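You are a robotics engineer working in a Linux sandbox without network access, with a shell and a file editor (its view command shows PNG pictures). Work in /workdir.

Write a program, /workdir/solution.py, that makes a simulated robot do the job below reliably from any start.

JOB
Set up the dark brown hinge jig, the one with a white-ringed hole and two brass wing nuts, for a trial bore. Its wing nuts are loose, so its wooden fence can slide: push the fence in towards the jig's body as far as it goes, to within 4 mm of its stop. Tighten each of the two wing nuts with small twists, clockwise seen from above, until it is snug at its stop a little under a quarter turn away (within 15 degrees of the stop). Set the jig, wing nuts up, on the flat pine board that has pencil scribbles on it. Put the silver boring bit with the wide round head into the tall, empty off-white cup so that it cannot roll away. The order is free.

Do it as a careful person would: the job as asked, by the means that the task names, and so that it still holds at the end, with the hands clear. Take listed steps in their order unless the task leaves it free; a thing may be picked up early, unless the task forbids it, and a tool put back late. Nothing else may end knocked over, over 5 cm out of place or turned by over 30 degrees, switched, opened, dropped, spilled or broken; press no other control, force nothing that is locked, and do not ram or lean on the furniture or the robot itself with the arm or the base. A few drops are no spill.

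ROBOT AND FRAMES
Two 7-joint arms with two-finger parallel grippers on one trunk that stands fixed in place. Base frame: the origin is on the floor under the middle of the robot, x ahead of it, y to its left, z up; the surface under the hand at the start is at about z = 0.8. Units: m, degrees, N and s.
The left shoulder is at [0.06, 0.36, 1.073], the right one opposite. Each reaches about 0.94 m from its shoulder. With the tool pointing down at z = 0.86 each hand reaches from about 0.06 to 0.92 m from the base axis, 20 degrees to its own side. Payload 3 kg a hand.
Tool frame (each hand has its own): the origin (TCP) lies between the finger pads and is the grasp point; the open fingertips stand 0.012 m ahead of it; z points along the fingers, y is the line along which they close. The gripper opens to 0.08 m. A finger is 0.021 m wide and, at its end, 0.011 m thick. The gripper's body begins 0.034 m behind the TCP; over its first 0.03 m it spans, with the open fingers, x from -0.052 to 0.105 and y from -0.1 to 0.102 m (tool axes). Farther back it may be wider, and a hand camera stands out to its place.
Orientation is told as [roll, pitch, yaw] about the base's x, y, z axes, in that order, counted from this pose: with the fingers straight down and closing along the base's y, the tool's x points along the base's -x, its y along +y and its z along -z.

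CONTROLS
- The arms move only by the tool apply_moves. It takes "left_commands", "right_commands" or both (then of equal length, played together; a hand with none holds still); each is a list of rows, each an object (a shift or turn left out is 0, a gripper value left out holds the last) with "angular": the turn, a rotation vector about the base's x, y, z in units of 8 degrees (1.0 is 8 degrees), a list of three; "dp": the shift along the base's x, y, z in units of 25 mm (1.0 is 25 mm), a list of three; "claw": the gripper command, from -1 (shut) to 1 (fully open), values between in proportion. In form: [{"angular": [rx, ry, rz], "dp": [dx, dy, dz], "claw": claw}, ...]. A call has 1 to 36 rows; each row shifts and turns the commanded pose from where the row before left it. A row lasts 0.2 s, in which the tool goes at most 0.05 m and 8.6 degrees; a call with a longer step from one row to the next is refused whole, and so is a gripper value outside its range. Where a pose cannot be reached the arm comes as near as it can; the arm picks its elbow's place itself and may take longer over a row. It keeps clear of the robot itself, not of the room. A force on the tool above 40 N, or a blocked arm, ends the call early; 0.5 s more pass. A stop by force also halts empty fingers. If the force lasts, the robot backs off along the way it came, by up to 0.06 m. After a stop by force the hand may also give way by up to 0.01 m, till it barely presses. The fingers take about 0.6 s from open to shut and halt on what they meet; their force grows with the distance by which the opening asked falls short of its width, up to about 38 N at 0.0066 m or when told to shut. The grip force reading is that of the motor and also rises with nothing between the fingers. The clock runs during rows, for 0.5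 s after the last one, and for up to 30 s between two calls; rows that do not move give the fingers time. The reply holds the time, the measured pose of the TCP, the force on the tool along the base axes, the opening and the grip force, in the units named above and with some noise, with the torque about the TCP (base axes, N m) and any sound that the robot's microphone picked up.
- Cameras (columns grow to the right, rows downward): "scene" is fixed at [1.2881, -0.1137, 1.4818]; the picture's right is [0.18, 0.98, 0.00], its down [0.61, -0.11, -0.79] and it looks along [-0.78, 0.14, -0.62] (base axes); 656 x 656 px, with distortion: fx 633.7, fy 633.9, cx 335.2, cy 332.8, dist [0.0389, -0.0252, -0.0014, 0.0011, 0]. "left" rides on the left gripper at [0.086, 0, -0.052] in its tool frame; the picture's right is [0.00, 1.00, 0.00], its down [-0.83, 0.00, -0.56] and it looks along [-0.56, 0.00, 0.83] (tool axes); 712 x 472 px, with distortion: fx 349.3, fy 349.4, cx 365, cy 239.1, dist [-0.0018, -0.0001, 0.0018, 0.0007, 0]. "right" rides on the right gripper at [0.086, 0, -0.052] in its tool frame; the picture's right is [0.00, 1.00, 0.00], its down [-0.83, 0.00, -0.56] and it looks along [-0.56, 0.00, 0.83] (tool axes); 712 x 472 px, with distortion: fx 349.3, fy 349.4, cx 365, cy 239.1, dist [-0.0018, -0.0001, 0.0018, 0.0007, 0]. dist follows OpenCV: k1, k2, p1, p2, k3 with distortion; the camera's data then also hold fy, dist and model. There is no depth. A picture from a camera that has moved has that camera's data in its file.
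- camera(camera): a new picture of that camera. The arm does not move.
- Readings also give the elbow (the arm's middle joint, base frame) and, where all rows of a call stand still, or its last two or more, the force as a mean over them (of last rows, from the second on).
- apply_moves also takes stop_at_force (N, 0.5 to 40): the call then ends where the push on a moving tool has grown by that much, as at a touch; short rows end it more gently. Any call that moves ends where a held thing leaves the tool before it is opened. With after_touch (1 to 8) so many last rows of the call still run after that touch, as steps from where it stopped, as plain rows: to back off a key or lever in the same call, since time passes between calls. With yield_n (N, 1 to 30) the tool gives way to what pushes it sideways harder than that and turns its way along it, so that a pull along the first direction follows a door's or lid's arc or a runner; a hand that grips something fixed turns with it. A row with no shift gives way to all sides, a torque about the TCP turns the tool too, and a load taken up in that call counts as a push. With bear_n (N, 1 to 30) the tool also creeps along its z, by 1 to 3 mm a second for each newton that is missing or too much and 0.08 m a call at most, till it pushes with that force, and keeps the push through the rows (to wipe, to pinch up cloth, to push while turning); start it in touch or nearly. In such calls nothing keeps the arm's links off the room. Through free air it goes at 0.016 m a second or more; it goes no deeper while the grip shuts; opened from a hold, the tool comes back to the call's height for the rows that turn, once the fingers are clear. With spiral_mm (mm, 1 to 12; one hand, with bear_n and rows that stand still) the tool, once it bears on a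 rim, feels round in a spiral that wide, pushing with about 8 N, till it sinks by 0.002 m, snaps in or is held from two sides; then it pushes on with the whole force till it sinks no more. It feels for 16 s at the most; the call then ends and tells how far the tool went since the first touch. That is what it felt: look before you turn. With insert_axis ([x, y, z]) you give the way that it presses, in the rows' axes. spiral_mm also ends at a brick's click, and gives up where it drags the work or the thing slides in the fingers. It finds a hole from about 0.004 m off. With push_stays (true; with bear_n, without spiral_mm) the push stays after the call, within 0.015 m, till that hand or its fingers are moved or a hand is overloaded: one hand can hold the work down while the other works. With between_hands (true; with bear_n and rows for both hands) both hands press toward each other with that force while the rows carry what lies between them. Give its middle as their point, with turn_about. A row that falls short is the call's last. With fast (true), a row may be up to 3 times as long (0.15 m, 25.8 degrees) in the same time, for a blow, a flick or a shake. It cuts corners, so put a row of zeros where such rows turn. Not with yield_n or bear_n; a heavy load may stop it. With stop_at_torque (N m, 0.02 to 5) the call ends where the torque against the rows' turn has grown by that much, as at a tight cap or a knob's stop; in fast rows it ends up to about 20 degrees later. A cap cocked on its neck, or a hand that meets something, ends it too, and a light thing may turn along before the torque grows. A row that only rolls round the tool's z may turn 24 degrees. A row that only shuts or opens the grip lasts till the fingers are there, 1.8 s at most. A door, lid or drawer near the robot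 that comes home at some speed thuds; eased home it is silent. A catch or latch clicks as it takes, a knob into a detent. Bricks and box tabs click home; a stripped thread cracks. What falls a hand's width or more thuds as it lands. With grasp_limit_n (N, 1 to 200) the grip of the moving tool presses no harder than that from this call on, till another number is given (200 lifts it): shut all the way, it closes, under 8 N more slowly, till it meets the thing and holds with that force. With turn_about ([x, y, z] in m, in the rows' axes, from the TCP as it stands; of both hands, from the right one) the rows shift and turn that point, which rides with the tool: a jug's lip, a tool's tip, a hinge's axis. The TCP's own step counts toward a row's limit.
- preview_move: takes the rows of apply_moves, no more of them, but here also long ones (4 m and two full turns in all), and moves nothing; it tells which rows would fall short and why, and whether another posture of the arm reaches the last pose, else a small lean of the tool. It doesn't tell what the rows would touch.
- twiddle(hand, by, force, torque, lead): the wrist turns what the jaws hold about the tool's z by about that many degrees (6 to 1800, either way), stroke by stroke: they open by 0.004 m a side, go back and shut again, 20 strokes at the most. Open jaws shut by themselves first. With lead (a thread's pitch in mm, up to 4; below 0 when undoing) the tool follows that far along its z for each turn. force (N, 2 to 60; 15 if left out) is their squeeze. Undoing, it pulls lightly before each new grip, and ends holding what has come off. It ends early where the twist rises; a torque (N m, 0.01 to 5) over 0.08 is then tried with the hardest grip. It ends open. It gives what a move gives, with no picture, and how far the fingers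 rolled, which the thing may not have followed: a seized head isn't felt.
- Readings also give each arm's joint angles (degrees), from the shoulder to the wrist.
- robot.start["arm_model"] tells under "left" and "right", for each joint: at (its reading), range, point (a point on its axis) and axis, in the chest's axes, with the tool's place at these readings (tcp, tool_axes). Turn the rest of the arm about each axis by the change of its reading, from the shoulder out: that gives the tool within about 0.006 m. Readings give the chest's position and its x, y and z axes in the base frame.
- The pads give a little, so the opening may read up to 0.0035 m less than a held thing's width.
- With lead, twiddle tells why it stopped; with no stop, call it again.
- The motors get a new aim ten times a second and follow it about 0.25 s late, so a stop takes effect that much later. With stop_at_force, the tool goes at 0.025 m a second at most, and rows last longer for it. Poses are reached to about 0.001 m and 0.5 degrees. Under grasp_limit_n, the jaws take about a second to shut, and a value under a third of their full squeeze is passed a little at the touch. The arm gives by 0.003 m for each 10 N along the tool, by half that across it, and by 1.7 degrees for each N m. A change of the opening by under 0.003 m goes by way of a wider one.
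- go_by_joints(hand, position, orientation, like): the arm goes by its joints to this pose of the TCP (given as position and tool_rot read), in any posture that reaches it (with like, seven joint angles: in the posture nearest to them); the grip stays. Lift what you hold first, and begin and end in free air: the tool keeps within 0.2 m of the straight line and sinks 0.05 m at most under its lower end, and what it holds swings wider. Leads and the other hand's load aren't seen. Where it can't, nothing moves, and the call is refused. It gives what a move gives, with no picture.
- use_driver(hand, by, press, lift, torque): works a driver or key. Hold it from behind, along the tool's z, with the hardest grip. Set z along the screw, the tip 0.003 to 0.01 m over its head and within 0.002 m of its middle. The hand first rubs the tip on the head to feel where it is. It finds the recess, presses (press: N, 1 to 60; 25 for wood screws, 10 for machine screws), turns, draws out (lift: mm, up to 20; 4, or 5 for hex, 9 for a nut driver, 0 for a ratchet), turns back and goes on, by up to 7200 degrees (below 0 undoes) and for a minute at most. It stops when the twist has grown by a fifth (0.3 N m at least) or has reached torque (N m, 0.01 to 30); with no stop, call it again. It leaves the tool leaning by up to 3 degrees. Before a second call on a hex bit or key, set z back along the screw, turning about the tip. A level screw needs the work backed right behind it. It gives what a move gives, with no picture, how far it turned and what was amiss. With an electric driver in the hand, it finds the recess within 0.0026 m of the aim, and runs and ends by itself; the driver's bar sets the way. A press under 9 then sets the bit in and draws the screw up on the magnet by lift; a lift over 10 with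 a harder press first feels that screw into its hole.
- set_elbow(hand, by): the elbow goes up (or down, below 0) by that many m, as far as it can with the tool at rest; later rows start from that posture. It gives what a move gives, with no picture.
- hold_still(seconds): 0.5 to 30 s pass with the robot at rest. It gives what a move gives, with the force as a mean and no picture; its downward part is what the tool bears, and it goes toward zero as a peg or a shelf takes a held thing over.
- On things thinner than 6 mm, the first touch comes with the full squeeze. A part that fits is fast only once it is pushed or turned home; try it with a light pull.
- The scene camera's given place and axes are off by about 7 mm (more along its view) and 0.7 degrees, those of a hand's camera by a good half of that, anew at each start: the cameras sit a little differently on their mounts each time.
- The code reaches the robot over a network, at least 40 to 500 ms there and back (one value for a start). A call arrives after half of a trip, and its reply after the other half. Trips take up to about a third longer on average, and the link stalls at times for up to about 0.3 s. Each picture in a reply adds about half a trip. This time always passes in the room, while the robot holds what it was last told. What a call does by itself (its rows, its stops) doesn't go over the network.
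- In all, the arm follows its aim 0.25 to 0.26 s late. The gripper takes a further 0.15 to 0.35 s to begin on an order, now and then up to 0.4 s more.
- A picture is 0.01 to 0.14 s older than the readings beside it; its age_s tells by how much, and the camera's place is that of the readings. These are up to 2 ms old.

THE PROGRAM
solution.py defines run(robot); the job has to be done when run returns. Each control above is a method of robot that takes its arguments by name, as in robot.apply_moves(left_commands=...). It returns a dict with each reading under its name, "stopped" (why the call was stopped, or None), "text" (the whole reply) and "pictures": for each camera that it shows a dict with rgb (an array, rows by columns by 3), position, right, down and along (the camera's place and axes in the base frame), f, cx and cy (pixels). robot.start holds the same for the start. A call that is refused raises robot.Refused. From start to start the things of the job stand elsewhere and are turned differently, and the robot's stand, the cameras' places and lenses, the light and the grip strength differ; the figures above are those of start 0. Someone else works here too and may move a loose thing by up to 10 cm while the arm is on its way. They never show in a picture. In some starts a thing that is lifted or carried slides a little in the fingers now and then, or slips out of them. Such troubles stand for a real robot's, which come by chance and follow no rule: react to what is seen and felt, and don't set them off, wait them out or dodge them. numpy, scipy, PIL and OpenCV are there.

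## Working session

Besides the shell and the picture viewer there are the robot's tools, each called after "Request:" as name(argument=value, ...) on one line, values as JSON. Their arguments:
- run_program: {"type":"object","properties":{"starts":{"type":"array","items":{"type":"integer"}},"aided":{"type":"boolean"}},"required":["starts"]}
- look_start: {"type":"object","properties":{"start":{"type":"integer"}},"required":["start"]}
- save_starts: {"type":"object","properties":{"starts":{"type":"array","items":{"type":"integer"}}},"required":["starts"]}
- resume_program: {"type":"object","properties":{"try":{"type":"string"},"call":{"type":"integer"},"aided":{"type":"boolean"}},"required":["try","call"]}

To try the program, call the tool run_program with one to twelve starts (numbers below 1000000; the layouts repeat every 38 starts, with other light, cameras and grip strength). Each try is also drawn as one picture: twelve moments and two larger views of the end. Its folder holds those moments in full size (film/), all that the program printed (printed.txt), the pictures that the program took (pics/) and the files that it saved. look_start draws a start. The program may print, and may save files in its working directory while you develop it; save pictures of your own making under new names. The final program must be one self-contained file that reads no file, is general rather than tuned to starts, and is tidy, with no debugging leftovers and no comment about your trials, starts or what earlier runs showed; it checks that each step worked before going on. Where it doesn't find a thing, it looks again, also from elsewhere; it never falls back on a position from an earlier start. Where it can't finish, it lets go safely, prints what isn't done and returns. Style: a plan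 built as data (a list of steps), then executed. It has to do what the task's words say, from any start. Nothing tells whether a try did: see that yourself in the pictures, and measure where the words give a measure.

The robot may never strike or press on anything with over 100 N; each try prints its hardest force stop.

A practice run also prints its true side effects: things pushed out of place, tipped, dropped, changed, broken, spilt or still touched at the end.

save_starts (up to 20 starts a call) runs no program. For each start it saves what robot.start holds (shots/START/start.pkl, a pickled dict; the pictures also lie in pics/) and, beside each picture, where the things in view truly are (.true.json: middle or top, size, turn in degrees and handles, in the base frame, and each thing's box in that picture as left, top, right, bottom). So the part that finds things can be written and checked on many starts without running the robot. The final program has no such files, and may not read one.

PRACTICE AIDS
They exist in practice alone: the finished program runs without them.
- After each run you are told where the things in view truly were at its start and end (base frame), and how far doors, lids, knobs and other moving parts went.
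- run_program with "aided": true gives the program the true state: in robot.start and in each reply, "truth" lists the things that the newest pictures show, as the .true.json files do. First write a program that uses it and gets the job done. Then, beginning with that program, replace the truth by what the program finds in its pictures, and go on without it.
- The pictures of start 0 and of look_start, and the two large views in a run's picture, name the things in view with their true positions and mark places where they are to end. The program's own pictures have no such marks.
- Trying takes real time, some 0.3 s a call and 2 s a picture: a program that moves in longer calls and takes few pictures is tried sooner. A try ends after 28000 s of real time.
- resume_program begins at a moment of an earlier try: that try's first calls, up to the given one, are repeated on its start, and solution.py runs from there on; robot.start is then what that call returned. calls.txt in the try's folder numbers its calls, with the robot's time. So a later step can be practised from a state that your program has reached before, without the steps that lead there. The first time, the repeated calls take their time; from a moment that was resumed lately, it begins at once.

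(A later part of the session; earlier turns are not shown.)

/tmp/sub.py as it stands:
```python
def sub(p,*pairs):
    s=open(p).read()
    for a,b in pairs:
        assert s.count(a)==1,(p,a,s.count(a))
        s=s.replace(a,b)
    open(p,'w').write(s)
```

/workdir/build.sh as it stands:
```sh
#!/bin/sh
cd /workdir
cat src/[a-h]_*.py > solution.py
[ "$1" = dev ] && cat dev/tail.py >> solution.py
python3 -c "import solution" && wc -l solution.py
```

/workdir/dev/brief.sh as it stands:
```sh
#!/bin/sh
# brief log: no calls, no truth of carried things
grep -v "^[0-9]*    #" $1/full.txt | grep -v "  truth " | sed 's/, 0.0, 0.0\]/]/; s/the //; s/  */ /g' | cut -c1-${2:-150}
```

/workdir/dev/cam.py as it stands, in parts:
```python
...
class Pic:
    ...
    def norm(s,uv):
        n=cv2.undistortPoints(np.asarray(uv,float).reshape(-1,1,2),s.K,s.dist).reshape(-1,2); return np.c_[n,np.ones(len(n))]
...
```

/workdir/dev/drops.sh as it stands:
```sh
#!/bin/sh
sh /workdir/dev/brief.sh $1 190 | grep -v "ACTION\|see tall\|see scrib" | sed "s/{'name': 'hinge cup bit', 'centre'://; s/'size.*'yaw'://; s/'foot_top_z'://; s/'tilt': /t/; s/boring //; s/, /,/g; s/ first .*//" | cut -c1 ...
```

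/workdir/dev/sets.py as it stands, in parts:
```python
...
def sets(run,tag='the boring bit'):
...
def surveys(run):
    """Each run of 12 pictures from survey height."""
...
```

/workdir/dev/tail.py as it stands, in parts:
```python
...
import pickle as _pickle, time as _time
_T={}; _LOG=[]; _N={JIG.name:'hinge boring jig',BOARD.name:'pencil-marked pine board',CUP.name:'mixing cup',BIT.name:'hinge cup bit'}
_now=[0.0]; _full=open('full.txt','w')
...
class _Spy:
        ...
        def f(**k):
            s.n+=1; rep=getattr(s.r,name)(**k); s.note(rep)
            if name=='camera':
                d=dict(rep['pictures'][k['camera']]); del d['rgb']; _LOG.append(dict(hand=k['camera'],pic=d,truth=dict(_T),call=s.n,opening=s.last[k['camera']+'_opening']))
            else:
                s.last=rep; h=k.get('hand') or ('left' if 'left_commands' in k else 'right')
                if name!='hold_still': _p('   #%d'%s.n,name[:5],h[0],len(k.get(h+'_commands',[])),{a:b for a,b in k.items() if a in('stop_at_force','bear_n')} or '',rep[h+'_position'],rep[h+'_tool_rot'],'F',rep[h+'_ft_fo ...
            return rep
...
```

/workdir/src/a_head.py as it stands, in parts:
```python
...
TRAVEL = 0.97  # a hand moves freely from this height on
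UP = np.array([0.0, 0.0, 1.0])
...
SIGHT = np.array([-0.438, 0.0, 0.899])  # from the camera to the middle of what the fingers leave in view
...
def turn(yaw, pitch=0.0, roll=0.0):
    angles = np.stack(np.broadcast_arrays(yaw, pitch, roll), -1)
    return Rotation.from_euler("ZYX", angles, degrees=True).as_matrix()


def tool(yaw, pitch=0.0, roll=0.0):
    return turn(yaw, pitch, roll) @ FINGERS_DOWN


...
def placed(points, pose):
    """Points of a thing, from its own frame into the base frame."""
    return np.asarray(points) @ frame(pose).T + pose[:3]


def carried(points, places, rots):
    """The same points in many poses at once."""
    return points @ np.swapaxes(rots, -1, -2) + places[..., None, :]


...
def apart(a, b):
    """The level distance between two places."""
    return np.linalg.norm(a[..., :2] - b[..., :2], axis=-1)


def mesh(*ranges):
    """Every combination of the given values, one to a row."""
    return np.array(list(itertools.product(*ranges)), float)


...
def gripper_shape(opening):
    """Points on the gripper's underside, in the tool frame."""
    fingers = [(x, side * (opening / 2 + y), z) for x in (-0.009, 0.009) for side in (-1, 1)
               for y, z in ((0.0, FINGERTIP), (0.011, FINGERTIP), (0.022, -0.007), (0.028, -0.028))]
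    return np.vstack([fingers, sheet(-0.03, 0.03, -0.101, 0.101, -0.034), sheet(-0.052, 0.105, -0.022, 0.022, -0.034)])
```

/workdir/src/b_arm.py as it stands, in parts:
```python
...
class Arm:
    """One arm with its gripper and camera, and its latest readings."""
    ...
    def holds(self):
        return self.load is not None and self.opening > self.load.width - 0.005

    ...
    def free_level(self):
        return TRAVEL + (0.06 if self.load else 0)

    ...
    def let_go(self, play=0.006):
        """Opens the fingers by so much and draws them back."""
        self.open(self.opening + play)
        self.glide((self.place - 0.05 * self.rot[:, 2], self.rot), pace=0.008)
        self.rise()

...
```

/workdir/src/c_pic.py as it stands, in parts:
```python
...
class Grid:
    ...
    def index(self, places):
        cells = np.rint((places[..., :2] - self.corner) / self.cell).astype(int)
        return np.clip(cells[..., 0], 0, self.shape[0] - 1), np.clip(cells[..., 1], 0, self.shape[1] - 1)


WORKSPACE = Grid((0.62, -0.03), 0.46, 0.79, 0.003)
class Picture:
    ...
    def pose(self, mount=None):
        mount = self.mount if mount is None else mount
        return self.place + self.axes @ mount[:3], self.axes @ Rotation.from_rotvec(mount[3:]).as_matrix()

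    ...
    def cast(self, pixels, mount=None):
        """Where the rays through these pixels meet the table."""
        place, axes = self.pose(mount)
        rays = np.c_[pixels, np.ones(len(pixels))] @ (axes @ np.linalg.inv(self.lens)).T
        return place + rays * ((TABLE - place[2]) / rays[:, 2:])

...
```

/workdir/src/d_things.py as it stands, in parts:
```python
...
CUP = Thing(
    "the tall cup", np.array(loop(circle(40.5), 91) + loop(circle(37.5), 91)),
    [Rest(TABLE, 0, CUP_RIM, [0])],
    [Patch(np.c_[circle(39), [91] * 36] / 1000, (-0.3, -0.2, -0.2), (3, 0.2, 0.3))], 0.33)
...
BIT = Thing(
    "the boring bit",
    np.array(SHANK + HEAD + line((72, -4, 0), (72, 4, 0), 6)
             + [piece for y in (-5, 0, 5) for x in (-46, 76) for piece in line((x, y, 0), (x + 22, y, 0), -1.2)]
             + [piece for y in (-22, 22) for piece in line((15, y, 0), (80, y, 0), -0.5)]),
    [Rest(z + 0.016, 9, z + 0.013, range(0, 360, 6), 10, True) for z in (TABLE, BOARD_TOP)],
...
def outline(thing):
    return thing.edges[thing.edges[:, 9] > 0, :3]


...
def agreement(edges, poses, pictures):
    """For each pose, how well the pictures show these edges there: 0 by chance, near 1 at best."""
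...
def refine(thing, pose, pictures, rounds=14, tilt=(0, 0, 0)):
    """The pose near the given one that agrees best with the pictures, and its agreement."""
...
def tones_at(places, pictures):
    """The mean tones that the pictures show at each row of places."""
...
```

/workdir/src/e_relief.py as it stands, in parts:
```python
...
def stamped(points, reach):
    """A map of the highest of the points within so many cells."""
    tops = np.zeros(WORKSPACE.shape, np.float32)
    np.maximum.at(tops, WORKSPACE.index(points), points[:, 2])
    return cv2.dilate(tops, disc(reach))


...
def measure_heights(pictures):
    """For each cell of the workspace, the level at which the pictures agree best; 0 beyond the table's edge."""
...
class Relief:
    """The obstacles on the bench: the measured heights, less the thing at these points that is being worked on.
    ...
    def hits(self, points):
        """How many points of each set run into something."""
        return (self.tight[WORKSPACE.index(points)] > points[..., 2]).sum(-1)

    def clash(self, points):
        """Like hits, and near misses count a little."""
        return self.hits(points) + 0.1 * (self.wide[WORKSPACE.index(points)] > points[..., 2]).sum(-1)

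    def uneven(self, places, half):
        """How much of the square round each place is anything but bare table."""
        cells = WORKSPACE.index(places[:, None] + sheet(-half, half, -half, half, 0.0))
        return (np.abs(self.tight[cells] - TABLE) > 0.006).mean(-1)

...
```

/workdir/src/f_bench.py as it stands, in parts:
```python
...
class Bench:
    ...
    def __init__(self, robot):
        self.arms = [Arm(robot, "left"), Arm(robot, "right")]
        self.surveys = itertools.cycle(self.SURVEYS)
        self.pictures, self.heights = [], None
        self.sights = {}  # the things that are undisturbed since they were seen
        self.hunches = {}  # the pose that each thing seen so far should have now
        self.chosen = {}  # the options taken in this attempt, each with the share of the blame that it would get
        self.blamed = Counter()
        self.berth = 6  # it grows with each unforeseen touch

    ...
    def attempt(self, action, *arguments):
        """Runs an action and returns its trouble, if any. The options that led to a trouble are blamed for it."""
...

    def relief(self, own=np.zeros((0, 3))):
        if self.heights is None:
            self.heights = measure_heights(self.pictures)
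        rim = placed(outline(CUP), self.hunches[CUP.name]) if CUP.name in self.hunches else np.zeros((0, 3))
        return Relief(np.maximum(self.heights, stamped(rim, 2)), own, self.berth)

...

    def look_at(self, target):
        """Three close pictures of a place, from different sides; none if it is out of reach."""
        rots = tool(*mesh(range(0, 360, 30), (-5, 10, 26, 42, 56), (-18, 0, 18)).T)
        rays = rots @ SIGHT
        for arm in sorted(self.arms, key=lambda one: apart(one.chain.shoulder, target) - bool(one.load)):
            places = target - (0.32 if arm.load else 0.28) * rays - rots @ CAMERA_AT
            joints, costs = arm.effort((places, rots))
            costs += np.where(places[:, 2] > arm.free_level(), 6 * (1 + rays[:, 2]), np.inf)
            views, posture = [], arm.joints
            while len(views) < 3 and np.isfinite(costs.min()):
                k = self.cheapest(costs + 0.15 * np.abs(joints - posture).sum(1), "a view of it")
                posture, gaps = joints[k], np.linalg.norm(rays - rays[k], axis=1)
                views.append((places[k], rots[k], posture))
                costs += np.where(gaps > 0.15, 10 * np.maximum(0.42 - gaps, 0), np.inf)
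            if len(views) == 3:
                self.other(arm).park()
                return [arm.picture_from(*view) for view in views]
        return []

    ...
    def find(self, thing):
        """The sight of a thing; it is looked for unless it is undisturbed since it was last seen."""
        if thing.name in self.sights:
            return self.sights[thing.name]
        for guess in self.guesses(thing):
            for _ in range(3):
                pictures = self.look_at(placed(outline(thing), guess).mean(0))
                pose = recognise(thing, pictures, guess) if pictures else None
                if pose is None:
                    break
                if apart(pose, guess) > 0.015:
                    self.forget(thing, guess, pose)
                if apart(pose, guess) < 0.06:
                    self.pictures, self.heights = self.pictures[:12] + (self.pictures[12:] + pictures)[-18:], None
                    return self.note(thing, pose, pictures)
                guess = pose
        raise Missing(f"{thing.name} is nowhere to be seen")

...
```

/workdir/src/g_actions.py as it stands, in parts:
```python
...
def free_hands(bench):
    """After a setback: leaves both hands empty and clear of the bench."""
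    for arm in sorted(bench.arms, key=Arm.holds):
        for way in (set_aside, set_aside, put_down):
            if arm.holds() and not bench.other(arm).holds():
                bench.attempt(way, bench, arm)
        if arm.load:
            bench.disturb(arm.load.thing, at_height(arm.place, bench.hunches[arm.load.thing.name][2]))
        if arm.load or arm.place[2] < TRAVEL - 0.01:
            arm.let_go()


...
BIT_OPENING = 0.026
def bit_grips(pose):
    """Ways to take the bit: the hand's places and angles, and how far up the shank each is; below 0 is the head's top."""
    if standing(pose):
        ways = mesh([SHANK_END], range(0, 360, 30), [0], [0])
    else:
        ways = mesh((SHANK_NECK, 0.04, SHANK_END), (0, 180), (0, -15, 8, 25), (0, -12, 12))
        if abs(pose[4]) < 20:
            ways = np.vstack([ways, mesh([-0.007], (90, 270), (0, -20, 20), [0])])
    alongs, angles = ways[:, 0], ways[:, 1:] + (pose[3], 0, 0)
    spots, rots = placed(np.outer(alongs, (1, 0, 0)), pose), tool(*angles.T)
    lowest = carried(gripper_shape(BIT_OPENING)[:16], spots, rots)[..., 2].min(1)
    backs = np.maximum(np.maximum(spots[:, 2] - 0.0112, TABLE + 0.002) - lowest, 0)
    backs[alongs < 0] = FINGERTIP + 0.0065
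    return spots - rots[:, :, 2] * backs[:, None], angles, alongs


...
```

```bash
cd /workdir; sh dev/drops.sh runs/038_start191 | tail -32; echo; sh dev/drops.sh runs/038_start200 | tail -42
```

```text
361 see bit 0.39 [0.498,0.382,0.816,86.352,6.895,0.0] err [ 1.2 0.7 22.2] -9.6
361 choose bit [0,72] of (2,78) 8.68
397 choose a bare spot [9] of (300,) 1.34
429 see bit 0.37 [0.395,0.557,0.817,-149.733,6.336,0.0] err [-0.7 -0.4 23. ] -8.7
429 choose bit [0,0] of (2,78) 0.22
487 DROPPED  [0.462,0.132,0.829], -150.0,t110, [0.797,0.86]}
497 see bit 0.32 [0.483,0.145,0.836,-158.523,2.07,0.0] err [-3. -0.9 22.7] -8.5
497 choose bit [0,0] of (2,78) 0.25
548 DROPPED  [0.499,0.304,0.83], 49.0,t114, [0.792,0.868]}
558 see bit 0.36 [0.484,0.284,0.82,39.538,-26.528,0.0] err [ 2.7 0.9 12.3] -9.5
558 choose bit [0,67] of (2,72) 8.71
593 choose a bare spot [4] of (300,) 1.69
629 see bit 0.34 [0.437,0.466,0.816,122.563,9.0,0.0] err [ 1.3 0.1 22. ] -8.4
629 choose bit [0,7] of (2,78) 2.16
683 DROPPED  [0.533,0.084,0.819], -120.0,t139, [0.793,0.845]}
694 see bit 0.31 [0.546,0.107,0.819,-126.196,-10.295,0.0] err [-0.8 -0.3 9.7] -6.2
694 choose bit [0,4] of (2,78) 2.12
748 DROPPED  [0.436,0.355,0.81], 121.0,t110, [0.778,0.841]}
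758 see bit 0.27 [0.45,0.331,0.816,129.488,9.0,0.0] err [-0.2 -0.9 22. ] 8.5
782 see bit 0.34 [0.45,0.33,0.816,129.449,9.0,0.0] err [ 0. -1.2 22. ] 8.4
782 choose bit [0,77] of (2,78) 56.61
813 TROUBLE left hand was stopped on its way
827 see bit 
924 see bit 
952 see bit 
1051 see bit 
1080 see bit 
1186 see bit 
1215 see bit 
1242 see bit 
1242 TROUBLE bit is nowhere to be seen
1242 real 1728 cpu 520

357 see bit 0.22 [0.549,-0.408,0.816,44.484,6.818,0.0] err [-0.4 -0.5 6.8] 4.5
357 choose bit [1,72] of (2,78) 10.31
388 TROUBLE right hand was stopped on its way
402 see bit 
503 see bit 
538 see bit 
638 see bit 
672 see bit 
762 see bit 
762 TROUBLE bit is nowhere to be seen
784 see bit 
884 see bit 
983 see bit 
1084 see bit 
1109 see bit 
1109 TROUBLE bit is nowhere to be seen
1140 see bit 
1240 see bit 
1341 see bit 
1371 see bit 
1467 see bit 
1467 TROUBLE bit is nowhere to be seen
1491 see bit 
1583 see bit 
1674 see bit 
1762 see bit 0.27 [0.973,0.049,0.835,86.098,9.0,0.0] err [424.5 456.7 26. ] 46.1
1783 see bit 0.32 [0.975,0.048,0.835,87.562,9.0,0.0] err [426.3 455.7 26. ] 47.6
1783 TROUBLE no hand reaches bit
1783 TROUBLE no hand reaches bit
1783 TROUBLE no hand reaches bit
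1783 TROUBLE no hand reaches bit
1783 TROUBLE no hand reaches bit
1783 TROUBLE no hand reaches bit
1783 TROUBLE no hand reaches bit
1783 TROUBLE no hand reaches bit
1783 TROUBLE no hand reaches bit
1783 TROUBLE no hand reaches bit
1783 TROUBLE no hand reaches bit
1783 TROUBLE no hand reaches bit
1783 TROUBLE no hand reaches bit
1783 TROUBLE no hand reaches bit
1783 real 2530 cpu 777
```

```bash
cd /workdir; cat > /tmp/a.py <<'E'
import sys,time; sys.path.insert(0,'/workdir/dev')
from sets import *
for run,first in (('038_start191',-9),('038_start200',-24)):
  S=list(sets(run))[first:]
  for n,(load,fs,old,T) in enumerate(S[:8]):
    P=load(); tr=T['hinge cup bit']; c=np.array(tr['centre'])
    near=P[0].cast(np.array([[365,190.]]))[0]
    print(run,n,[f.split('/')[-1] for f in fs],'old',None if old is None else np.round(old,3),'true',c,tr['yaw'],tr['tilt'],'near %.2f'%apart(c,near))
    if apart(c,near)<.15:
        p0=np.r_[(c+turn(tr['yaw'])@[-.0275,0,0])[:2],.816,tr['yaw'],9,0]
        for dy in (0,):
            q,s=refine(BIT,p0,P,20,BIT.tilt)
            print('   refined',np.round(q,3),'%.2f'%s,'marks',[round(float(agreement(m.edges,q[None],P)[0]),2) for m in BIT.marks],'tones',[np.round(tones_at(placed(p.points,q),P),2).tolist() for p in BIT.patches])
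        if n<5: cv2.imwrite('/tmp/s_%s_%d.png'%(run[-3:],n),np.hstack([cv2.imread(f)[40:340,200:530] for f in fs]))
E
python3 /tmp/a.py
```

```text
038_start191 0 ['304_left.png', '307_left.png', '310_left.png'] old [  0.45    0.33    0.816 129.449   9.      0.   ] true [0.436 0.355 0.81 ] 121.0 110 near 0.02
   refined [  0.449   0.33    0.816 128.984   7.051   0.   ] 0.34 marks [0.49, 0.31] tones [[-0.33000001311302185, 0.0, 0.0], [0.029999999329447746, 0.009999999776482582, -0.019999999552965164], [-0.5799999833106995, 0.009999999776482582, 0.03999999910593033]]
038_start191 1 ['321_left.png', '324_left.png', '327_left.png'] old None true [0.436 0.355 0.81 ] 121.0 110 near 0.02
   refined [  0.441   0.328   0.82  127.377  -3.939   0.   ] 0.12 marks [0.25, 0.16] tones [[-0.25, 0.009999999776482582, 0.009999999776482582], [-0.36000001430511475, 0.009999999776482582, 0.019999999552965164], [-0.6299999952316284, 0.029999999329447746, 0.05999999865889549]]
038_start191 2 ['370_left.png', '373_left.png', '376_left.png'] old None true [0.436 0.355 0.81 ] 121.0 110 near 0.02
   refined [  0.442   0.33    0.822 125.687  -6.785   0.   ] 0.14 marks [0.24, 0.19] tones [[-0.20999999344348907, 0.009999999776482582, 0.009999999776482582], [-0.25999999046325684, 0.009999999776482582, 0.019999999552965164], [-0.7200000286102295, 0.029999999329447746, 0.07000000029802322]]
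038_start191 3 ['379_left.png', '382_left.png', '385_left.png'] old None true [0.436 0.355 0.81 ] 121.0 110 near 0.32
038_start191 4 ['428_left.png', '431_left.png', '434_left.png'] old None true [0.436 0.355 0.81 ] 121.0 110 near 0.02
   refined [  0.443   0.329   0.821 125.197  -3.088   0.   ] 0.14 marks [0.24, 0.18] tones [[-0.2199999988079071, 0.009999999776482582, 0.009999999776482582], [-0.25999999046325684, 0.019999999552965164, 0.019999999552965164], [-0.7200000286102295, 0.029999999329447746, 0.07000000029802322]]
038_start191 5 ['438_right.png', '441_right.png', '444_right.png'] old None true [0.436 0.355 0.81 ] 121.0 110 near 0.65
038_start191 6 ['488_left.png', '491_left.png', '494_left.png'] old None true [0.436 0.355 0.81 ] 121.0 110 near 0.02
   refined [  0.443   0.33    0.82  125.05   -3.603   0.   ] 0.15 marks [0.25, 0.2] tones [[-0.20999999344348907, 0.009999999776482582, 0.009999999776482582], [-0.2199999988079071, 0.019999999552965164, 0.019999999552965164], [-0.7200000286102295, 0.029999999329447746, 0.07000000029802322]]
038_start191 7 ['497_left.png', '500_left.png', '503_left.png'] old None true [0.436 0.355 0.81 ] 121.0 110 near 0.32
038_start200 0 ['133_right.png', '137_right.png', '140_right.png'] old [ 0.504 -0.201  0.816 -0.156  9.     0.   ] true [ 0.532 -0.199  0.817] 3.0 22 near 0.01
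   refined [ 0.504 -0.201  0.813 -0.671  6.167  0.   ] 0.35 marks [0.58, 0.24] tones [[0.009999999776482582, 0.009999999776482582, 0.019999999552965164], [0.4000000059604645, -0.009999999776482582, -0.05000000074505806], [-0.3100000023841858, 0.019999999552965164, 0.029999999329447746]]
038_start200 1 ['159_right.png', '162_right.png', '166_right.png'] old [ 0.549 -0.408  0.816 45.268  9.     0.   ] true [ 0.57  -0.39   0.817] 40.0 22 near 0.11
   refined [ 0.548 -0.408  0.815 44.563  6.92   0.   ] 0.25 marks [0.48, 0.25] tones [[-0.03999999910593033, 0.05000000074505806, 0.10000000149011612], [-0.03999999910593033, 0.009999999776482582, -0.029999999329447746], [-0.6000000238418579, 0.029999999329447746, 0.07000000029802322]]
038_start200 2 ['170_right.png', '173_right.png', '176_right.png'] old [ 0.549 -0.408  0.816 44.484  6.818  0.   ] true [ 0.57  -0.39   0.817] 40.0 22 near 0.01
   refined [ 0.548 -0.408  0.815 44.569  6.602  0.   ] 0.22 marks [0.45, 0.18] tones [[-0.2800000011920929, 0.07000000029802322, 0.15000000596046448], [0.15000000596046448, 0.009999999776482582, -0.029999999329447746], [-0.550000011920929, 0.029999999329447746, 0.05999999865889549]]
038_start200 3 ['188_right.png', '191_right.png', '195_right.png'] old None true [ 0.57  -0.39   0.817] 40.0 22 near 0.02
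   refined [ 0.548 -0.408  0.813 43.139  5.469  0.   ] 0.17 marks [0.45, 0.11] tones [[-0.25, 0.05999999865889549, 0.11999999731779099], [0.009999999776482582, 0.009999999776482582, -0.019999999552965164], [-0.5699999928474426, 0.029999999329447746, 0.05999999865889549]]
038_start200 4 ['240_left.png', '243_left.png', '246_left.png'] old None true [ 0.57  -0.39   0.817] 40.0 22 near 0.92
038_start200 5 ['251_right.png', '254_right.png', '257_right.png'] old None true [ 0.57  -0.39   0.817] 40.0 22 near 0.02
   refined [ 0.547 -0.405  0.815 42.012  5.164  0.   ] 0.19 marks [0.42, 0.17] tones [[-0.20000000298023224, 0.05000000074505806, 0.10999999940395355], [-0.05000000074505806, 0.009999999776482582, -0.019999999552965164], [-0.5899999737739563, 0.029999999329447746, 0.05999999865889549]]
038_start200 6 ['302_left.png', '305_left.png', '308_left.png'] old None true [ 0.57  -0.39   0.817] 40.0 22 near 0.48
038_start200 7 ['313_right.png', '316_right.png', '319_right.png'] old None true [ 0.57  -0.39   0.817] 40.0 22 near 0.26
```

```bash
cd /workdir; python3 -c "
import cv2,numpy as np
cv2.imwrite('/tmp/m.png',np.vstack([cv2.imread('/tmp/s_%s.png'%n) for n in ('191_0','191_1','200_2','200_3')]))"
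```

```text
(no output)
```

View /tmp/m.png

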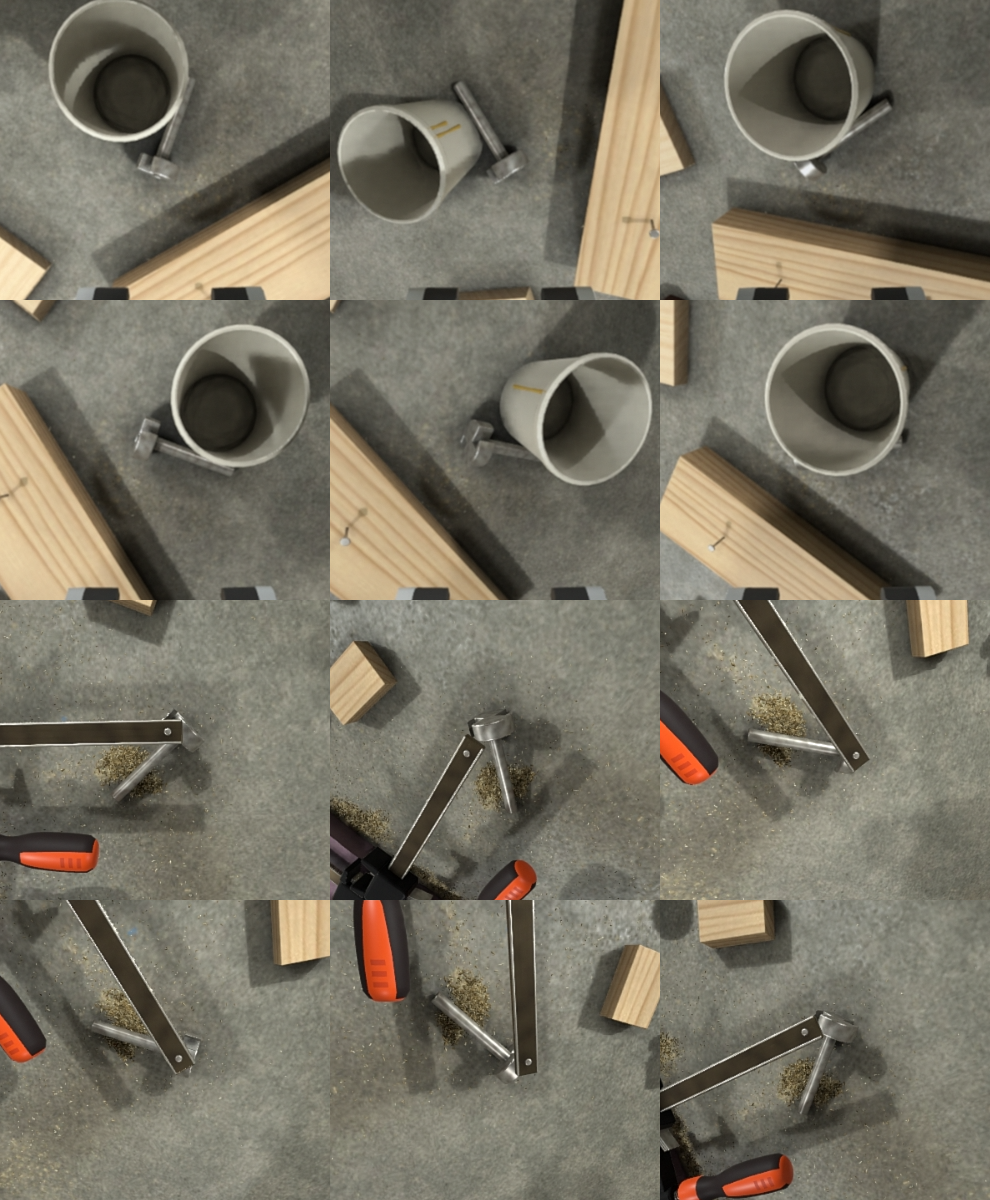

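```bash
cd /workdir; cat > /tmp/a.py <<'E'
import sys,time; sys.path.insert(0,'/workdir/dev')
from sets import *
load,fs,T=next(surveys('038_start191')); P=load()
t=time.time(); h=measure_heights(P); print(time.time()-t)
load,fs,old,T=next(sets('038_start191')); Q=load()
t=time.time(); h=measure_heights(P+Q*6); print(time.time()-t)
t=time.time(); r=Relief(h,np.zeros((0,3)),6); print(time.time()-t)
E
python3 /tmp/a.py; cat /tmp/sub.py
```

```text
4.374999284744263
9.46097707748413
0.016619205474853516
def sub(p,*pairs):
    s=open(p).read()
    for a,b in pairs:
        assert s.count(a)==1,(p,a,s.count(a))
        s=s.replace(a,b)
    open(p,'w').write(s)
```

```bash
cd /workdir; cat > /tmp/e.py <<'E'
import sys; sys.path.insert(0,'/tmp')
from sub import sub
sub('src/e_relief.py',
('''    def uneven(self, places, half):''','''    def hides(self, points, rays):
        """For each line of sight, the share of the points that something stands in front of."""
        return (self.hits(points[:, None, None] - rays[:, None] * np.arange(0.01, 0.13, 0.006)[:, None]) > 0).mean(0)

    def uneven(self, places, half):'''))
sub('src/f_bench.py',
('''        self.pictures, self.heights = [], None
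        self.sights''','''        self.pictures, self.heights = [], None
        self.outdated = False  # whether there are newer pictures than the heights
        self.sights'''),
('''    def relief(self, own=np.zeros((0, 3))):
        if self.heights is None:
            self.heights = measure_heights(self.pictures)
''','''    def relief(self, own=np.zeros((0, 3)), fresh=True):
        if self.heights is None or fresh and self.outdated:
            self.heights, self.outdated = measure_heights(self.pictures), False
'''),
('''    def look_at(self, target):
        """Three close pictures of a place, from different sides; none if it is out of reach."""
        rots = tool(*mesh(range(0, 360, 30), (-5, 10, 26, 42, 56), (-18, 0, 18)).T)
        rays = rots @ SIGHT
''','''    def look_at(self, points):
        """Three close pictures of a thing's points, from different sides; none if they are out of reach."""
        rots = tool(*mesh(range(0, 360, 30), (-5, 10, 26, 42, 56), (-18, 0, 18)).T)
        target, rays = points.mean(0), rots @ SIGHT
        poor = 6 * (1 + rays[:, 2]) + 4 * self.relief(points, fresh=False).hides(points[::4], rays)
'''),
('''arm.free_level(), 6 * (1 + rays[:, 2]), np.inf)''','''arm.free_level(), poor, np.inf)'''),
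('''self.look_at(placed(outline(thing), guess).mean(0))''','''self.look_at(placed(outline(thing), guess))'''),
('''self.pictures, self.heights = self.pictures[:12] + (self.pictures[12:] + pictures)[-18:], None''',
 '''self.pictures, self.outdated = self.pictures[:12] + (self.pictures[12:] + pictures)[-18:], True'''))
sub('src/g_actions.py',
('''    """After a setback: leaves both hands empty and clear of the bench."""
    for arm in sorted(bench.arms, key=Arm.holds):
        for way in (set_aside, set_aside, put_down):
            if arm.holds() and not bench.other(arm).holds():
''','''    """After a setback: leaves both hands empty and clear of the bench; an empty one first makes way for the other."""
    for arm in sorted(bench.arms, key=Arm.holds):
        other = bench.other(arm)
        for way in (set_aside, set_aside, put_down):
            if arm.holds() and not other.holds():
'''),
('''        if arm.load or arm.place[2] < TRAVEL - 0.01:
            arm.let_go()
''','''        if arm.load or arm.place[2] < TRAVEL - 0.01 or np.linalg.norm(arm.place - other.place) < 0.15:
            arm.let_go()
        if other.holds():
            bench.attempt(arm.park)
'''),
('''(0, 180), (0, -15, 8, 25), (0, -12, 12))''','''(0, 180), (0, -15, 8, 25, 45), (0, -12, 12))'''),
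('''(90, 270), (0, -20, 20), [0])''','''(90, 270), (0, -20, 20, 35, 48), [0])'''))
E
python3 /tmp/e.py
cat > /tmp/a.py <<'E'
import sys,time; sys.path.insert(0,'/workdir/dev')
from sets import *
for run,n in (('038_start191',-9),('038_start200',-22)):
    S=list(sets(run)); load,fs,pose,T=S[n]
    P=next(surveys(run))[0]()+load()+S[n-1][0]()
    h=measure_heights(P)
    if '191' in run: h=np.maximum(h,stamped(placed(outline(CUP),np.r_[T['mixing cup']['centre'][:2],.8,0,0,0]),2))
    r=Relief(h,placed(outline(BIT),pose),6)
    places,angles,alongs=bit_grips(pose); rots=tool(*angles.T)
    c=r.clash(carried(gripper_shape(BIT_OPENING+.004),places+.003*UP,rots)); hh=r.hits(carried(gripper_shape(BIT_OPENING+.004),places+.003*UP,rots))
    for k in np.argsort(c)[:6]: print(run,np.round(angles[k]-(pose[3],0,0)),alongs[k],'%.1f'%c[k],hh[k])
    rots = tool(*mesh(range(0, 360, 30), (-5, 10, 26, 42, 56), (-18, 0, 18)).T); rays=rots@SIGHT
    pts=placed(outline(BIT),pose); hd=r.hides(pts[::4],rays); poor=6*(1+rays[:,2])+4*hd
    print(np.percentile(hd,[0,25,50,75,100]).round(2)); 
    for k in np.argsort(poor)[:5]: print(rays[k].round(2),hd[k].round(2))
    i,j=WORKSPACE.index(pose[:3]); m=np.hstack([x[i-60:i+60,j-60:j+60] for x in (h,r.tight)])
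    cv2.imwrite('/tmp/h%s.png'%run[-3:],cv2.resize(cv2.applyColorMap(np.clip((m-.8)/.11*255,0,255).astype(np.uint8),cv2.COLORMAP_TURBO),None,fx=3,fy=3,interpolation=0))
cv2.imwrite('/tmp/m.png',np.vstack([cv2.imread('/tmp/h191.png'),cv2.imread('/tmp/h200.png')]))
E
python3 /tmp/a.py
```

```text
038_start191 [270.  35.   0.] -0.007 13.7 7
038_start191 [270.  48.   0.] -0.007 17.0 11
038_start191 [270.  20.   0.] -0.007 24.9 17
038_start191 [ 0. 45. 12.] 0.0615 27.2 21
038_start191 [ 90. -20.   0.] -0.007 36.1 27
038_start191 [180.  45. -12.] 0.0175 37.4 29
[0.15 0.27 0.36 0.62 1.  ]
[-0.24 -0.14 -0.96] 0.2
[-0.24 -0.14 -0.96] 0.2
[-0.23 -0.16 -0.96] 0.2
[-0.25 -0.12 -0.96] 0.23
[-0.28 -0.25 -0.93] 0.2
038_start200 [90. 48.  0.] -0.007 2.2 1
038_start200 [90. 35.  0.] -0.007 2.6 1
038_start200 [270.   0.   0.] -0.007 3.6 2
038_start200 [90.  0.  0.] -0.007 3.6 2
038_start200 [270. -20.   0.] -0.007 3.8 2
038_start200 [90. 20.  0.] -0.007 3.8 2
[0.21 0.3  0.42 0.52 0.73]
[-0. -0. -1.] 0.3
[ 0.  0. -1.] 0.3
[ 0. -0. -1.] 0.3
[ 0. -0. -1.] 0.3
[ 0. -0. -1.] 0.3
```

View /tmp/m.png

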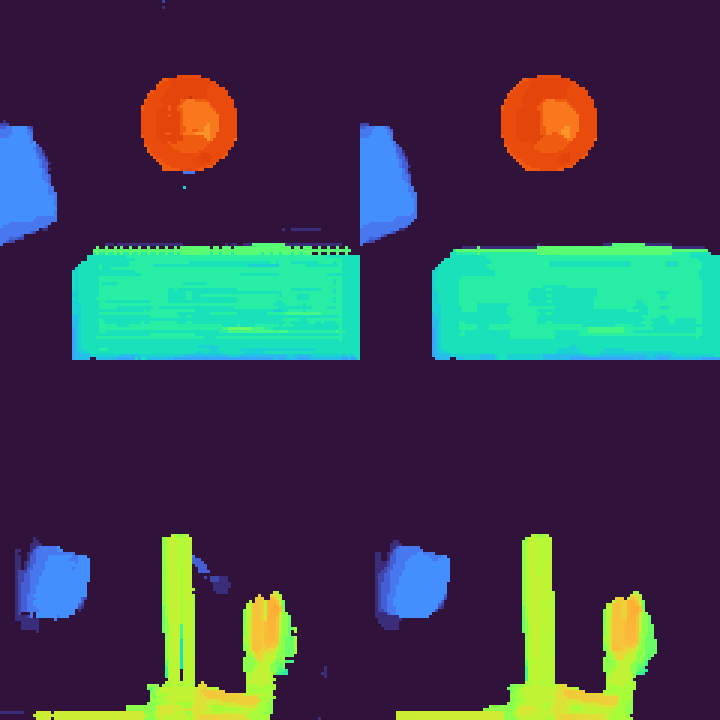

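```bash
cd /workdir; cat > /tmp/e.py <<'E'
import sys; sys.path.insert(0,'/tmp')
from sub import sub
sub('src/g_actions.py',('''(0, -15, 8, 25, 45)''','''(0, -15, 8, 25)'''))
E
python3 /tmp/e.py; ./build.sh dev; awk 'length>120{print FILENAME":"FNR": "length}' src/*.py
```

```text
1650 solution.py
src/b_arm.py:48: 123
src/b_arm.py:49: 122
src/b_arm.py:63: 125
src/b_arm.py:106: 121
src/b_arm.py:172: 121
src/c_pic.py:79: 129
src/c_pic.py:174: 126
src/c_pic.py:183: 126
src/d_things.py:178: 133
src/d_things.py:236: 125
src/e_relief.py:71: 132
src/g_actions.py:24: 121
src/g_actions.py:97: 122
src/g_actions.py:173: 126
src/g_actions.py:245: 128
src/g_actions.py:258: 122
src/g_actions.py:265: 123
src/g_actions.py:296: 124
src/g_actions.py:303: 121
src/g_actions.py:391: 127
```

Request:
run_program(starts=[301,302,303,304])

```text
start 301: the simulator could not run this start; take another

start 302: the simulator could not run this start; take another

start 303: the simulator could not run this start; take another

start 304: the simulator could not run this start; take another
```

```bash
cd /workdir; free -m; df -h . /tmp | cat; ps aux --sort=-rss | head -5 | cut -c1-160; ls runs | tail -5; du -sh runs
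```

```text
               total        used        free      shared  buff/cache   available
Mem:            3987         340        3592          13         280        3646
Swap:              0           0           0
Filesystem      Size  Used Avail Use% Mounted on
/dev/vda        252G  3.5G   78G   5% /
/dev/vda        252G  3.5G   78G   5% /
USER       PID %CPU %MEM    VSZ   RSS TTY      STAT START   TIME COMMAND
root         1  0.5  0.3  67852 13420 ?        S<Ll 16:18   1:41 /process_api --firecracker-init --addr 0.0.0.0:2024 --max-ws-buffer-size 32768 --block-local-co
agent      822  0.0  0.1   5852  4864 ?        Ss   16:20   0:00 bash /dev/fd/3
agent     4742  0.0  0.1   7112  4208 ?        R    21:56   0:00 ps aux --sort=-rss
038_start205
039_start301
039_start302
039_start303
039_start304
1.9G	runs
```

Request:
run_program(starts=[305])

```text
start 305: the program ran to its end; ended at 588 s after 259 calls; force stops 0; side effects: none; picture: runs/040_start305/film.png
truly, at the start (base frame, m): jig fence middle [0.784, 0.172, 0.813], slid to 0.02 (shut 0.0, open 0.02); jig right wing cam middle [0.708, 0.174, 0.833], turned to 80.0 degrees (shut 0.0, open 80.0); jig left wing cam middle [0.772, 0.097, 0.833], turned to 80.0 degrees (shut 0.0, open 80.0); hinge boring jig middle [0.725, 0.123, 0.812], turned 129.0 degrees; pencil-marked pine board middle [0.49, 0.054, 0.809], turned 112.0 degrees; hinge cup bit middle [0.258, -0.237, 0.818], turned -9.0 degrees; mixing cup middle [0.391, 0.337, 0.845], turned 44.0 degrees; left long clamp screw handle middle [0.651, -0.118, 0.852], turned to 0.0 degrees (shut -3888.0, open 216.0); left long clamp clutch tab middle [0.689, -0.083, 0.853], turned to -0.0 degrees (shut 0.0, open 9.0);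 left long clamp swivel pad middle [0.758, -0.124, 0.852], slid to 0.0 (shut -0.027, open 0.002); left long clamp sliding jaw middle [0.704, -0.066, 0.853], slid to 0.8765 (shut 0.068, open 1.0); copper nail middle [0.565, 0.44, 0.846], slid to 0.0 (shut -0.012, open 0.02); corner block middle [0.834, -0.134, 0.838], turned -90.0 degrees; steel nail middle [0.565, 0.31, 0.846], slid to 0.0 (shut -0.012, open 0.02); sander switch middle [0.705, 0.409, 0.857], slid to 0.0 (shut 0.0, open 0.016); pine block with nails middle [0.565, 0.37, 0.819], turned -90.0 degrees
truly, at the end (base frame, m): jig fence middle [0.541, 0.071, 0.832], slid to 0.0 (shut 0.0, open 0.02); jig right wing cam middle [0.492, 0.109, 0.852], turned to 2.2 degrees (shut 0.0, open 80.0); jig left wing cam middle [0.518, 0.013, 0.852], turned to 2.0 degrees (shut 0.0, open 80.0); hinge boring jig middle [0.486, 0.056, 0.831], turned 105.0 degrees; pencil-marked pine board middle [0.49, 0.054, 0.809], turned 112.0 degrees; hinge cup bit middle [0.386, 0.335, 0.844], turned -157.0 degrees; mixing cup middle [0.391, 0.337, 0.845], turned 44.0 degrees; battery pack middle [0.524, -0.756, 0.826], turned -90.0 degrees; pine scrap middle [0.59, -0.63, 0.809], turned -20.0 degrees; driver trigger middle [0.624, -0.772, 0.826], slid to -0.0 (shut 0.0, open 0.008); brass screw middle [0.555, -0.94, 0.85], turned to 0.0 degrees (shut -1800.0, open 2520.0); cordless driver middle [0.618, -0.76, 0.826], turned -90.0 degrees
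truly, parts that move: jig fence slides from 0 (shut) to 20 (open) mm: 20 at the start, -0 to 20 on the way, 0 at the end; jig right wing cam turns from 0 (shut) to 80 (open) degrees: 80 at the start, 2.2 to 80 on the way, 2.2 at the end; jig left wing cam turns from 0 (shut) to 80 (open) degrees: 80 at the start, 2 to 80 on the way, 2 at the end; left long clamp screw handle turns from -3888 (shut) to 216 (open) degrees: 0 at the start, 0 to 0 on the way, 0 at the end; left long clamp clutch tab turns from 0 (shut) to 9 (open) degrees: -0 at the start, -0 to -0 on the way, -0 at the end; left long clamp swivel pad slides from -27 (shut) to 2 (open) mm: 0 at the start, 0 to 0 on the way, 0 at the end; left long clamp sliding jaw slides from 68 (shut) to 1000 (open) mm: 876.5 at the start, 876.5 to 876.5 on the way, 876.5 at the end; copper nail slides from -12 (shut) to 20 (open) mm: 0 at the start, 0 to 0 on the way, 0 at the end
Setback: the fingers are 0 mm apart, so they do not hold the boring bit.
Done: the boring bit is in the cup; the jig is on the board with its fence in; the first wing nut is snug; the second wing nut is snug.
588 real 598 cpu 198
```

```bash
cd /workdir; ls -la runs/039_start301 runs/039_start304; cat runs/039_start301/printed.txt 2>/dev/null | head; sh dev/brief.sh runs/040_start305 130 | head -24
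```

```text
runs/039_start301:
total 1688
drwxr-xr-x   4 agent agent   4096 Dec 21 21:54 .
drwxr-xr-x 104 agent agent   4096 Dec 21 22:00 ..
drwxr-xr-x   2 agent agent  12288 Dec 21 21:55 .link
-rw-r--r--   1 agent agent  13277 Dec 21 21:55 full.txt
drwxr-xr-x   2 agent agent   4096 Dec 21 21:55 pics
-rw-r--r--   1 agent agent      0 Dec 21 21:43 printed.txt
-rw-r--r--   1 agent agent  87959 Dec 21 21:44 relief1.png
-rw-r--r--   1 agent agent 105519 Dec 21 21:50 relief10.png
-rw-r--r--   1 agent agent 107179 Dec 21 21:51 relief11.png
-rw-r--r--   1 agent agent  98743 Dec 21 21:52 relief12.png
-rw-r--r--   1 agent agent  98743 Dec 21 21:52 relief13.png
-rw-r--r--   1 agent agent  98743 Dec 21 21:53 relief14.png
-rw-r--r--   1 agent agent 100832 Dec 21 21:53 relief15.png
-rw-r--r--   1 agent agent 100708 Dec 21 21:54 relief16.png
-rw-r--r--   1 agent agent  88359 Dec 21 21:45 relief2.png
-rw-r--r--   1 agent agent  95132 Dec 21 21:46 relief3.png
-rw-r--r--   1 agent agent  95132 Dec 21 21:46 relief4.png
-rw-r--r--   1 agent agent  94702 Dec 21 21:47 relief5.png
-rw-r--r--   1 agent agent  94193 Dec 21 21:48 relief6.png
-rw-r--r--   1 agent agent  94897 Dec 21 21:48 relief7.png
-rw-r--r--   1 agent agent  99036 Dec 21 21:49 relief8.png
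-rw-r--r--   1 agent agent 100585 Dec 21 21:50 relief9.png
-rw-r--r--   1 agent agent  82071 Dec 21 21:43 solution.py

runs/039_start304:
total 1436
drwxr-xr-x   4 agent agent  4096 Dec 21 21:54 .
drwxr-xr-x 104 agent agent  4096 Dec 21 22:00 ..
drwxr-xr-x   2 agent agent 12288 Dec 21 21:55 .link
-rw-r--r--   1 agent agent 13013 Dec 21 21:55 full.txt
drwxr-xr-x   2 agent agent  4096 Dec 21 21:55 pics
-rw-r--r--   1 agent agent     0 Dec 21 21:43 printed.txt
-rw-r--r--   1 agent agent 67475 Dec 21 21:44 relief1.png
-rw-r--r--   1 agent agent 89338 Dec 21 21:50 relief10.png
-rw-r--r--   1 agent agent 91157 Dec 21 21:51 relief11.png
-rw-r--r--   1 agent agent 89925 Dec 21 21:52 relief12.png
-rw-r--r--   1 agent agent 89925 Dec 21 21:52 relief13.png
-rw-r--r--   1 agent agent 89925 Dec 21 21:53 relief14.png
-rw-r--r--   1 agent agent 92552 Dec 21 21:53 relief15.png
-rw-r--r--   1 agent agent 86468 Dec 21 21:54 relief16.png
-rw-r--r--   1 agent agent 67914 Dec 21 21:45 relief2.png
-rw-r--r--   1 agent agent 77341 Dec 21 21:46 relief3.png
-rw-r--r--   1 agent agent 77341 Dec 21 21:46 relief4.png
-rw-r--r--   1 agent agent 77031 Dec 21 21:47 relief5.png
-rw-r--r--   1 agent agent 76821 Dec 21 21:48 relief6.png
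-rw-r--r--   1 agent agent 76712 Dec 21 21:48 relief7.png
-rw-r--r--   1 agent agent 85076 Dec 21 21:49 relief8.png
-rw-r--r--   1 agent agent 86950 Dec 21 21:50 relief9.png
-rw-r--r--   1 agent agent 82071 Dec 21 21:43 solution.py
65 see tall cup 0.64 [0.392, 0.336, 0.8, -4.367] clutter 0.115 
65 ACTION pick_up_bit
98 see boring bit 0.37 [0.232, -0.234, 0.817, -8.833, 7.284, 0.0] 
98 choose boring bit [0, 60] of (2, 82) 3.16 first 5.37
133 TROUBLE fingers are 0 mm apart, so they do not hold the boring bit
138 ACTION pick_up_bit
154 see boring bit 0.32 [0.282, -0.296, 0.816, 7.837, 9.0, 0.0] 
177 see boring bit 0.35 [0.282, -0.296, 0.816, 8.47, 9.0, 0.0] 
177 choose boring bit [0, 12] of (2, 82) 2.83 first 7.34
211 choose a bare spot [7] of (300,) 1.06 first inf
243 see boring bit 0.33 [0.341, -0.159, 0.816, -0.418, 9.0, 0.0] 
243 choose boring bit [0, 0] of (2, 82) 0.25 first 0.25
279 ACTION hand_over_bit
279 choose a place to hand bit over [17] of (78,) 0.52 first 2.58
313 ACTION lower_bit_into_cup
313 choose tall cup [15] of (60,) 0.17 first 0.21
318 glance tall cup 0.42 moved 0.9 
344 see tall cup 0.69 [0.392, 0.336, 0.8, -9.957] clutter 0.543 
366 see hinge jig 0.69 [0.725, 0.123, 0.8, 129.415] gap 0.0200 wings [80.0, 80.0] true [None, None, None] 
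366 ACTION slide_jig_clear
386 see scribbled board 0.75 [0.49, 0.054, 0.8, 111.692] 
386 choose hinge jig [0] of (169,) 0.45 first 0.45
386 ACTION push_fence_in
386 choose hinge jig [0, 1, 0] of (2, 2, 1) 0.45 first 1.19
```

View /workdir/runs/040_start305/film.png

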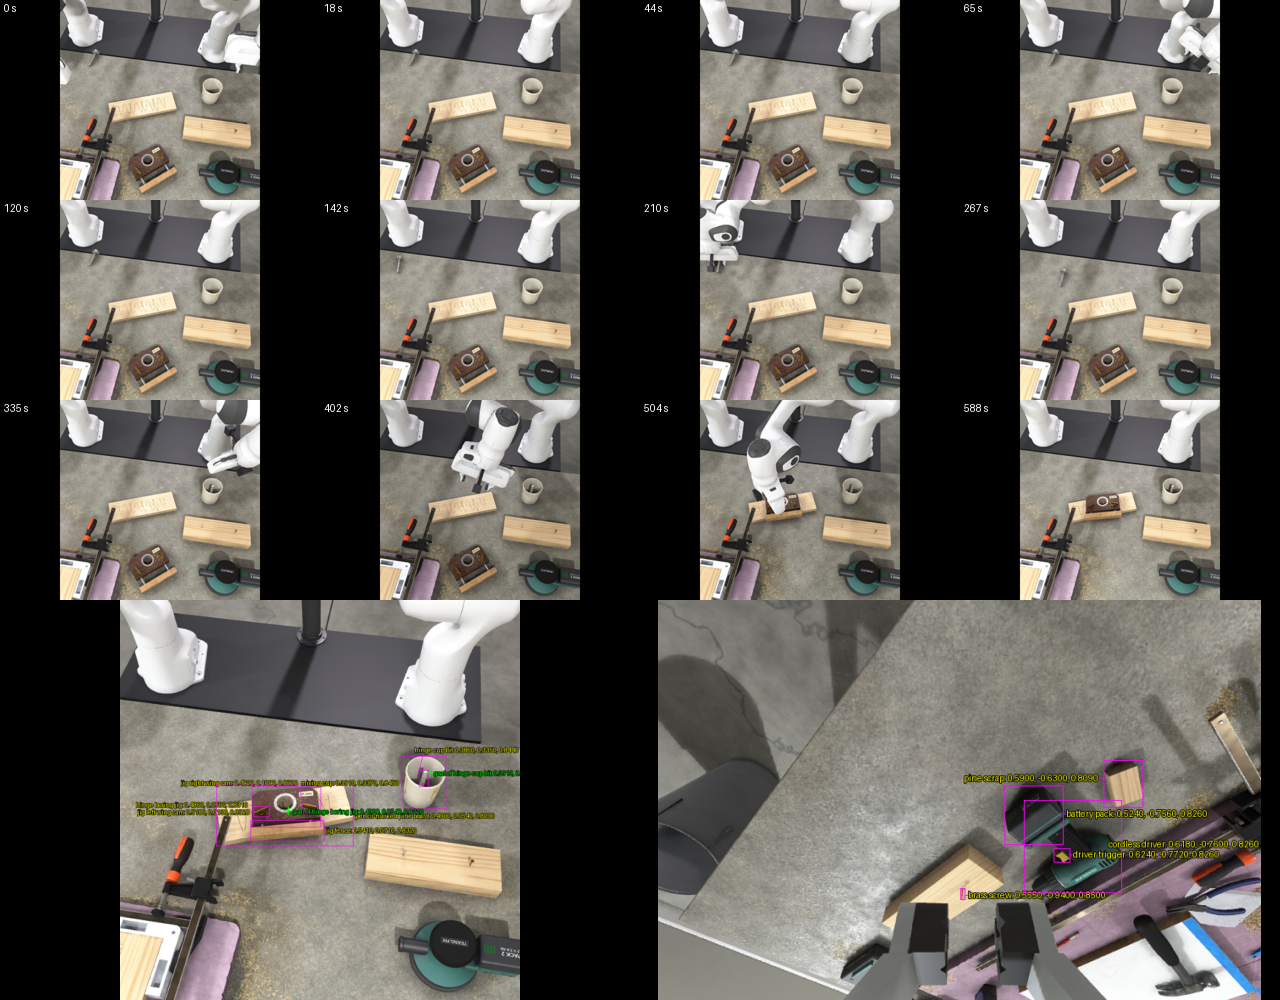

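```bash
cd /workdir; for s in 301 302 303 304; do echo == $s; grep -c TROUBLE runs/039_start$s/full.txt; grep TROUBLE runs/039_start$s/full.txt | cut -c1-120; tail -2 runs/039_start$s/full.txt | cut -c1-170; done; nproc; python3 /tmp/a.py >/dev/null; cat > /tmp/t.py <<'E'
import sys,time; sys.path.insert(0,'/workdir/dev')
from sets import *
load,fs,T=next(surveys('038_start191')); P=load()
t=time.time(); h=measure_heights(P); print(time.time()-t)
E
python3 /tmp/t.py; tail -1 runs/036_start18[4569]/full.txt
```

```text
== 301
0
508    #195 apply l 1  [0.4176, 0.1321, 0.8658] [0.3, 0.2, -161.5] F [-0.5, 0.5, -0.4] o 0.0155  
510    #196 apply l 7  [0.4162, 0.1328, 0.9076] [0.0, -0.2, -162.0] F [-0.8, 0.7, -0.5] o 0.0155  
== 302
0
511    #227 go_by l 0  [0.3267, 0.6993, 1.1455] [-0.2, 0.6, 45.4] F [0.1, 0.0, -0.8] o 0.0636  
511 real 722 cpu 169
== 303
2
175 TROUBLE the other hand lost what it held
178 TROUBLE the boring bit slipped out of the right hand
480  choose the hinge jig [87] of (169,) 1.34 first 13.39
480  choose the hinge jig [0, 0, 81] of (2, 2, 96) 0.30 first 0.75
== 304
0
522    #194 apply l 11 {'bear_n': 20} [0.3933, -0.0198, 0.8661] [-0.2, -0.3, -40.5] F [-2.5, -0.4, 18.9] o 0.0039  
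524    #195 apply l 1  [0.3931, -0.0196, 0.8661] [-0.2, -0.3, -40.5] F [-0.1, -0.1, 0.0] o 0.016  
2
7.858243227005005tail: option used in invalid context -- 1
```

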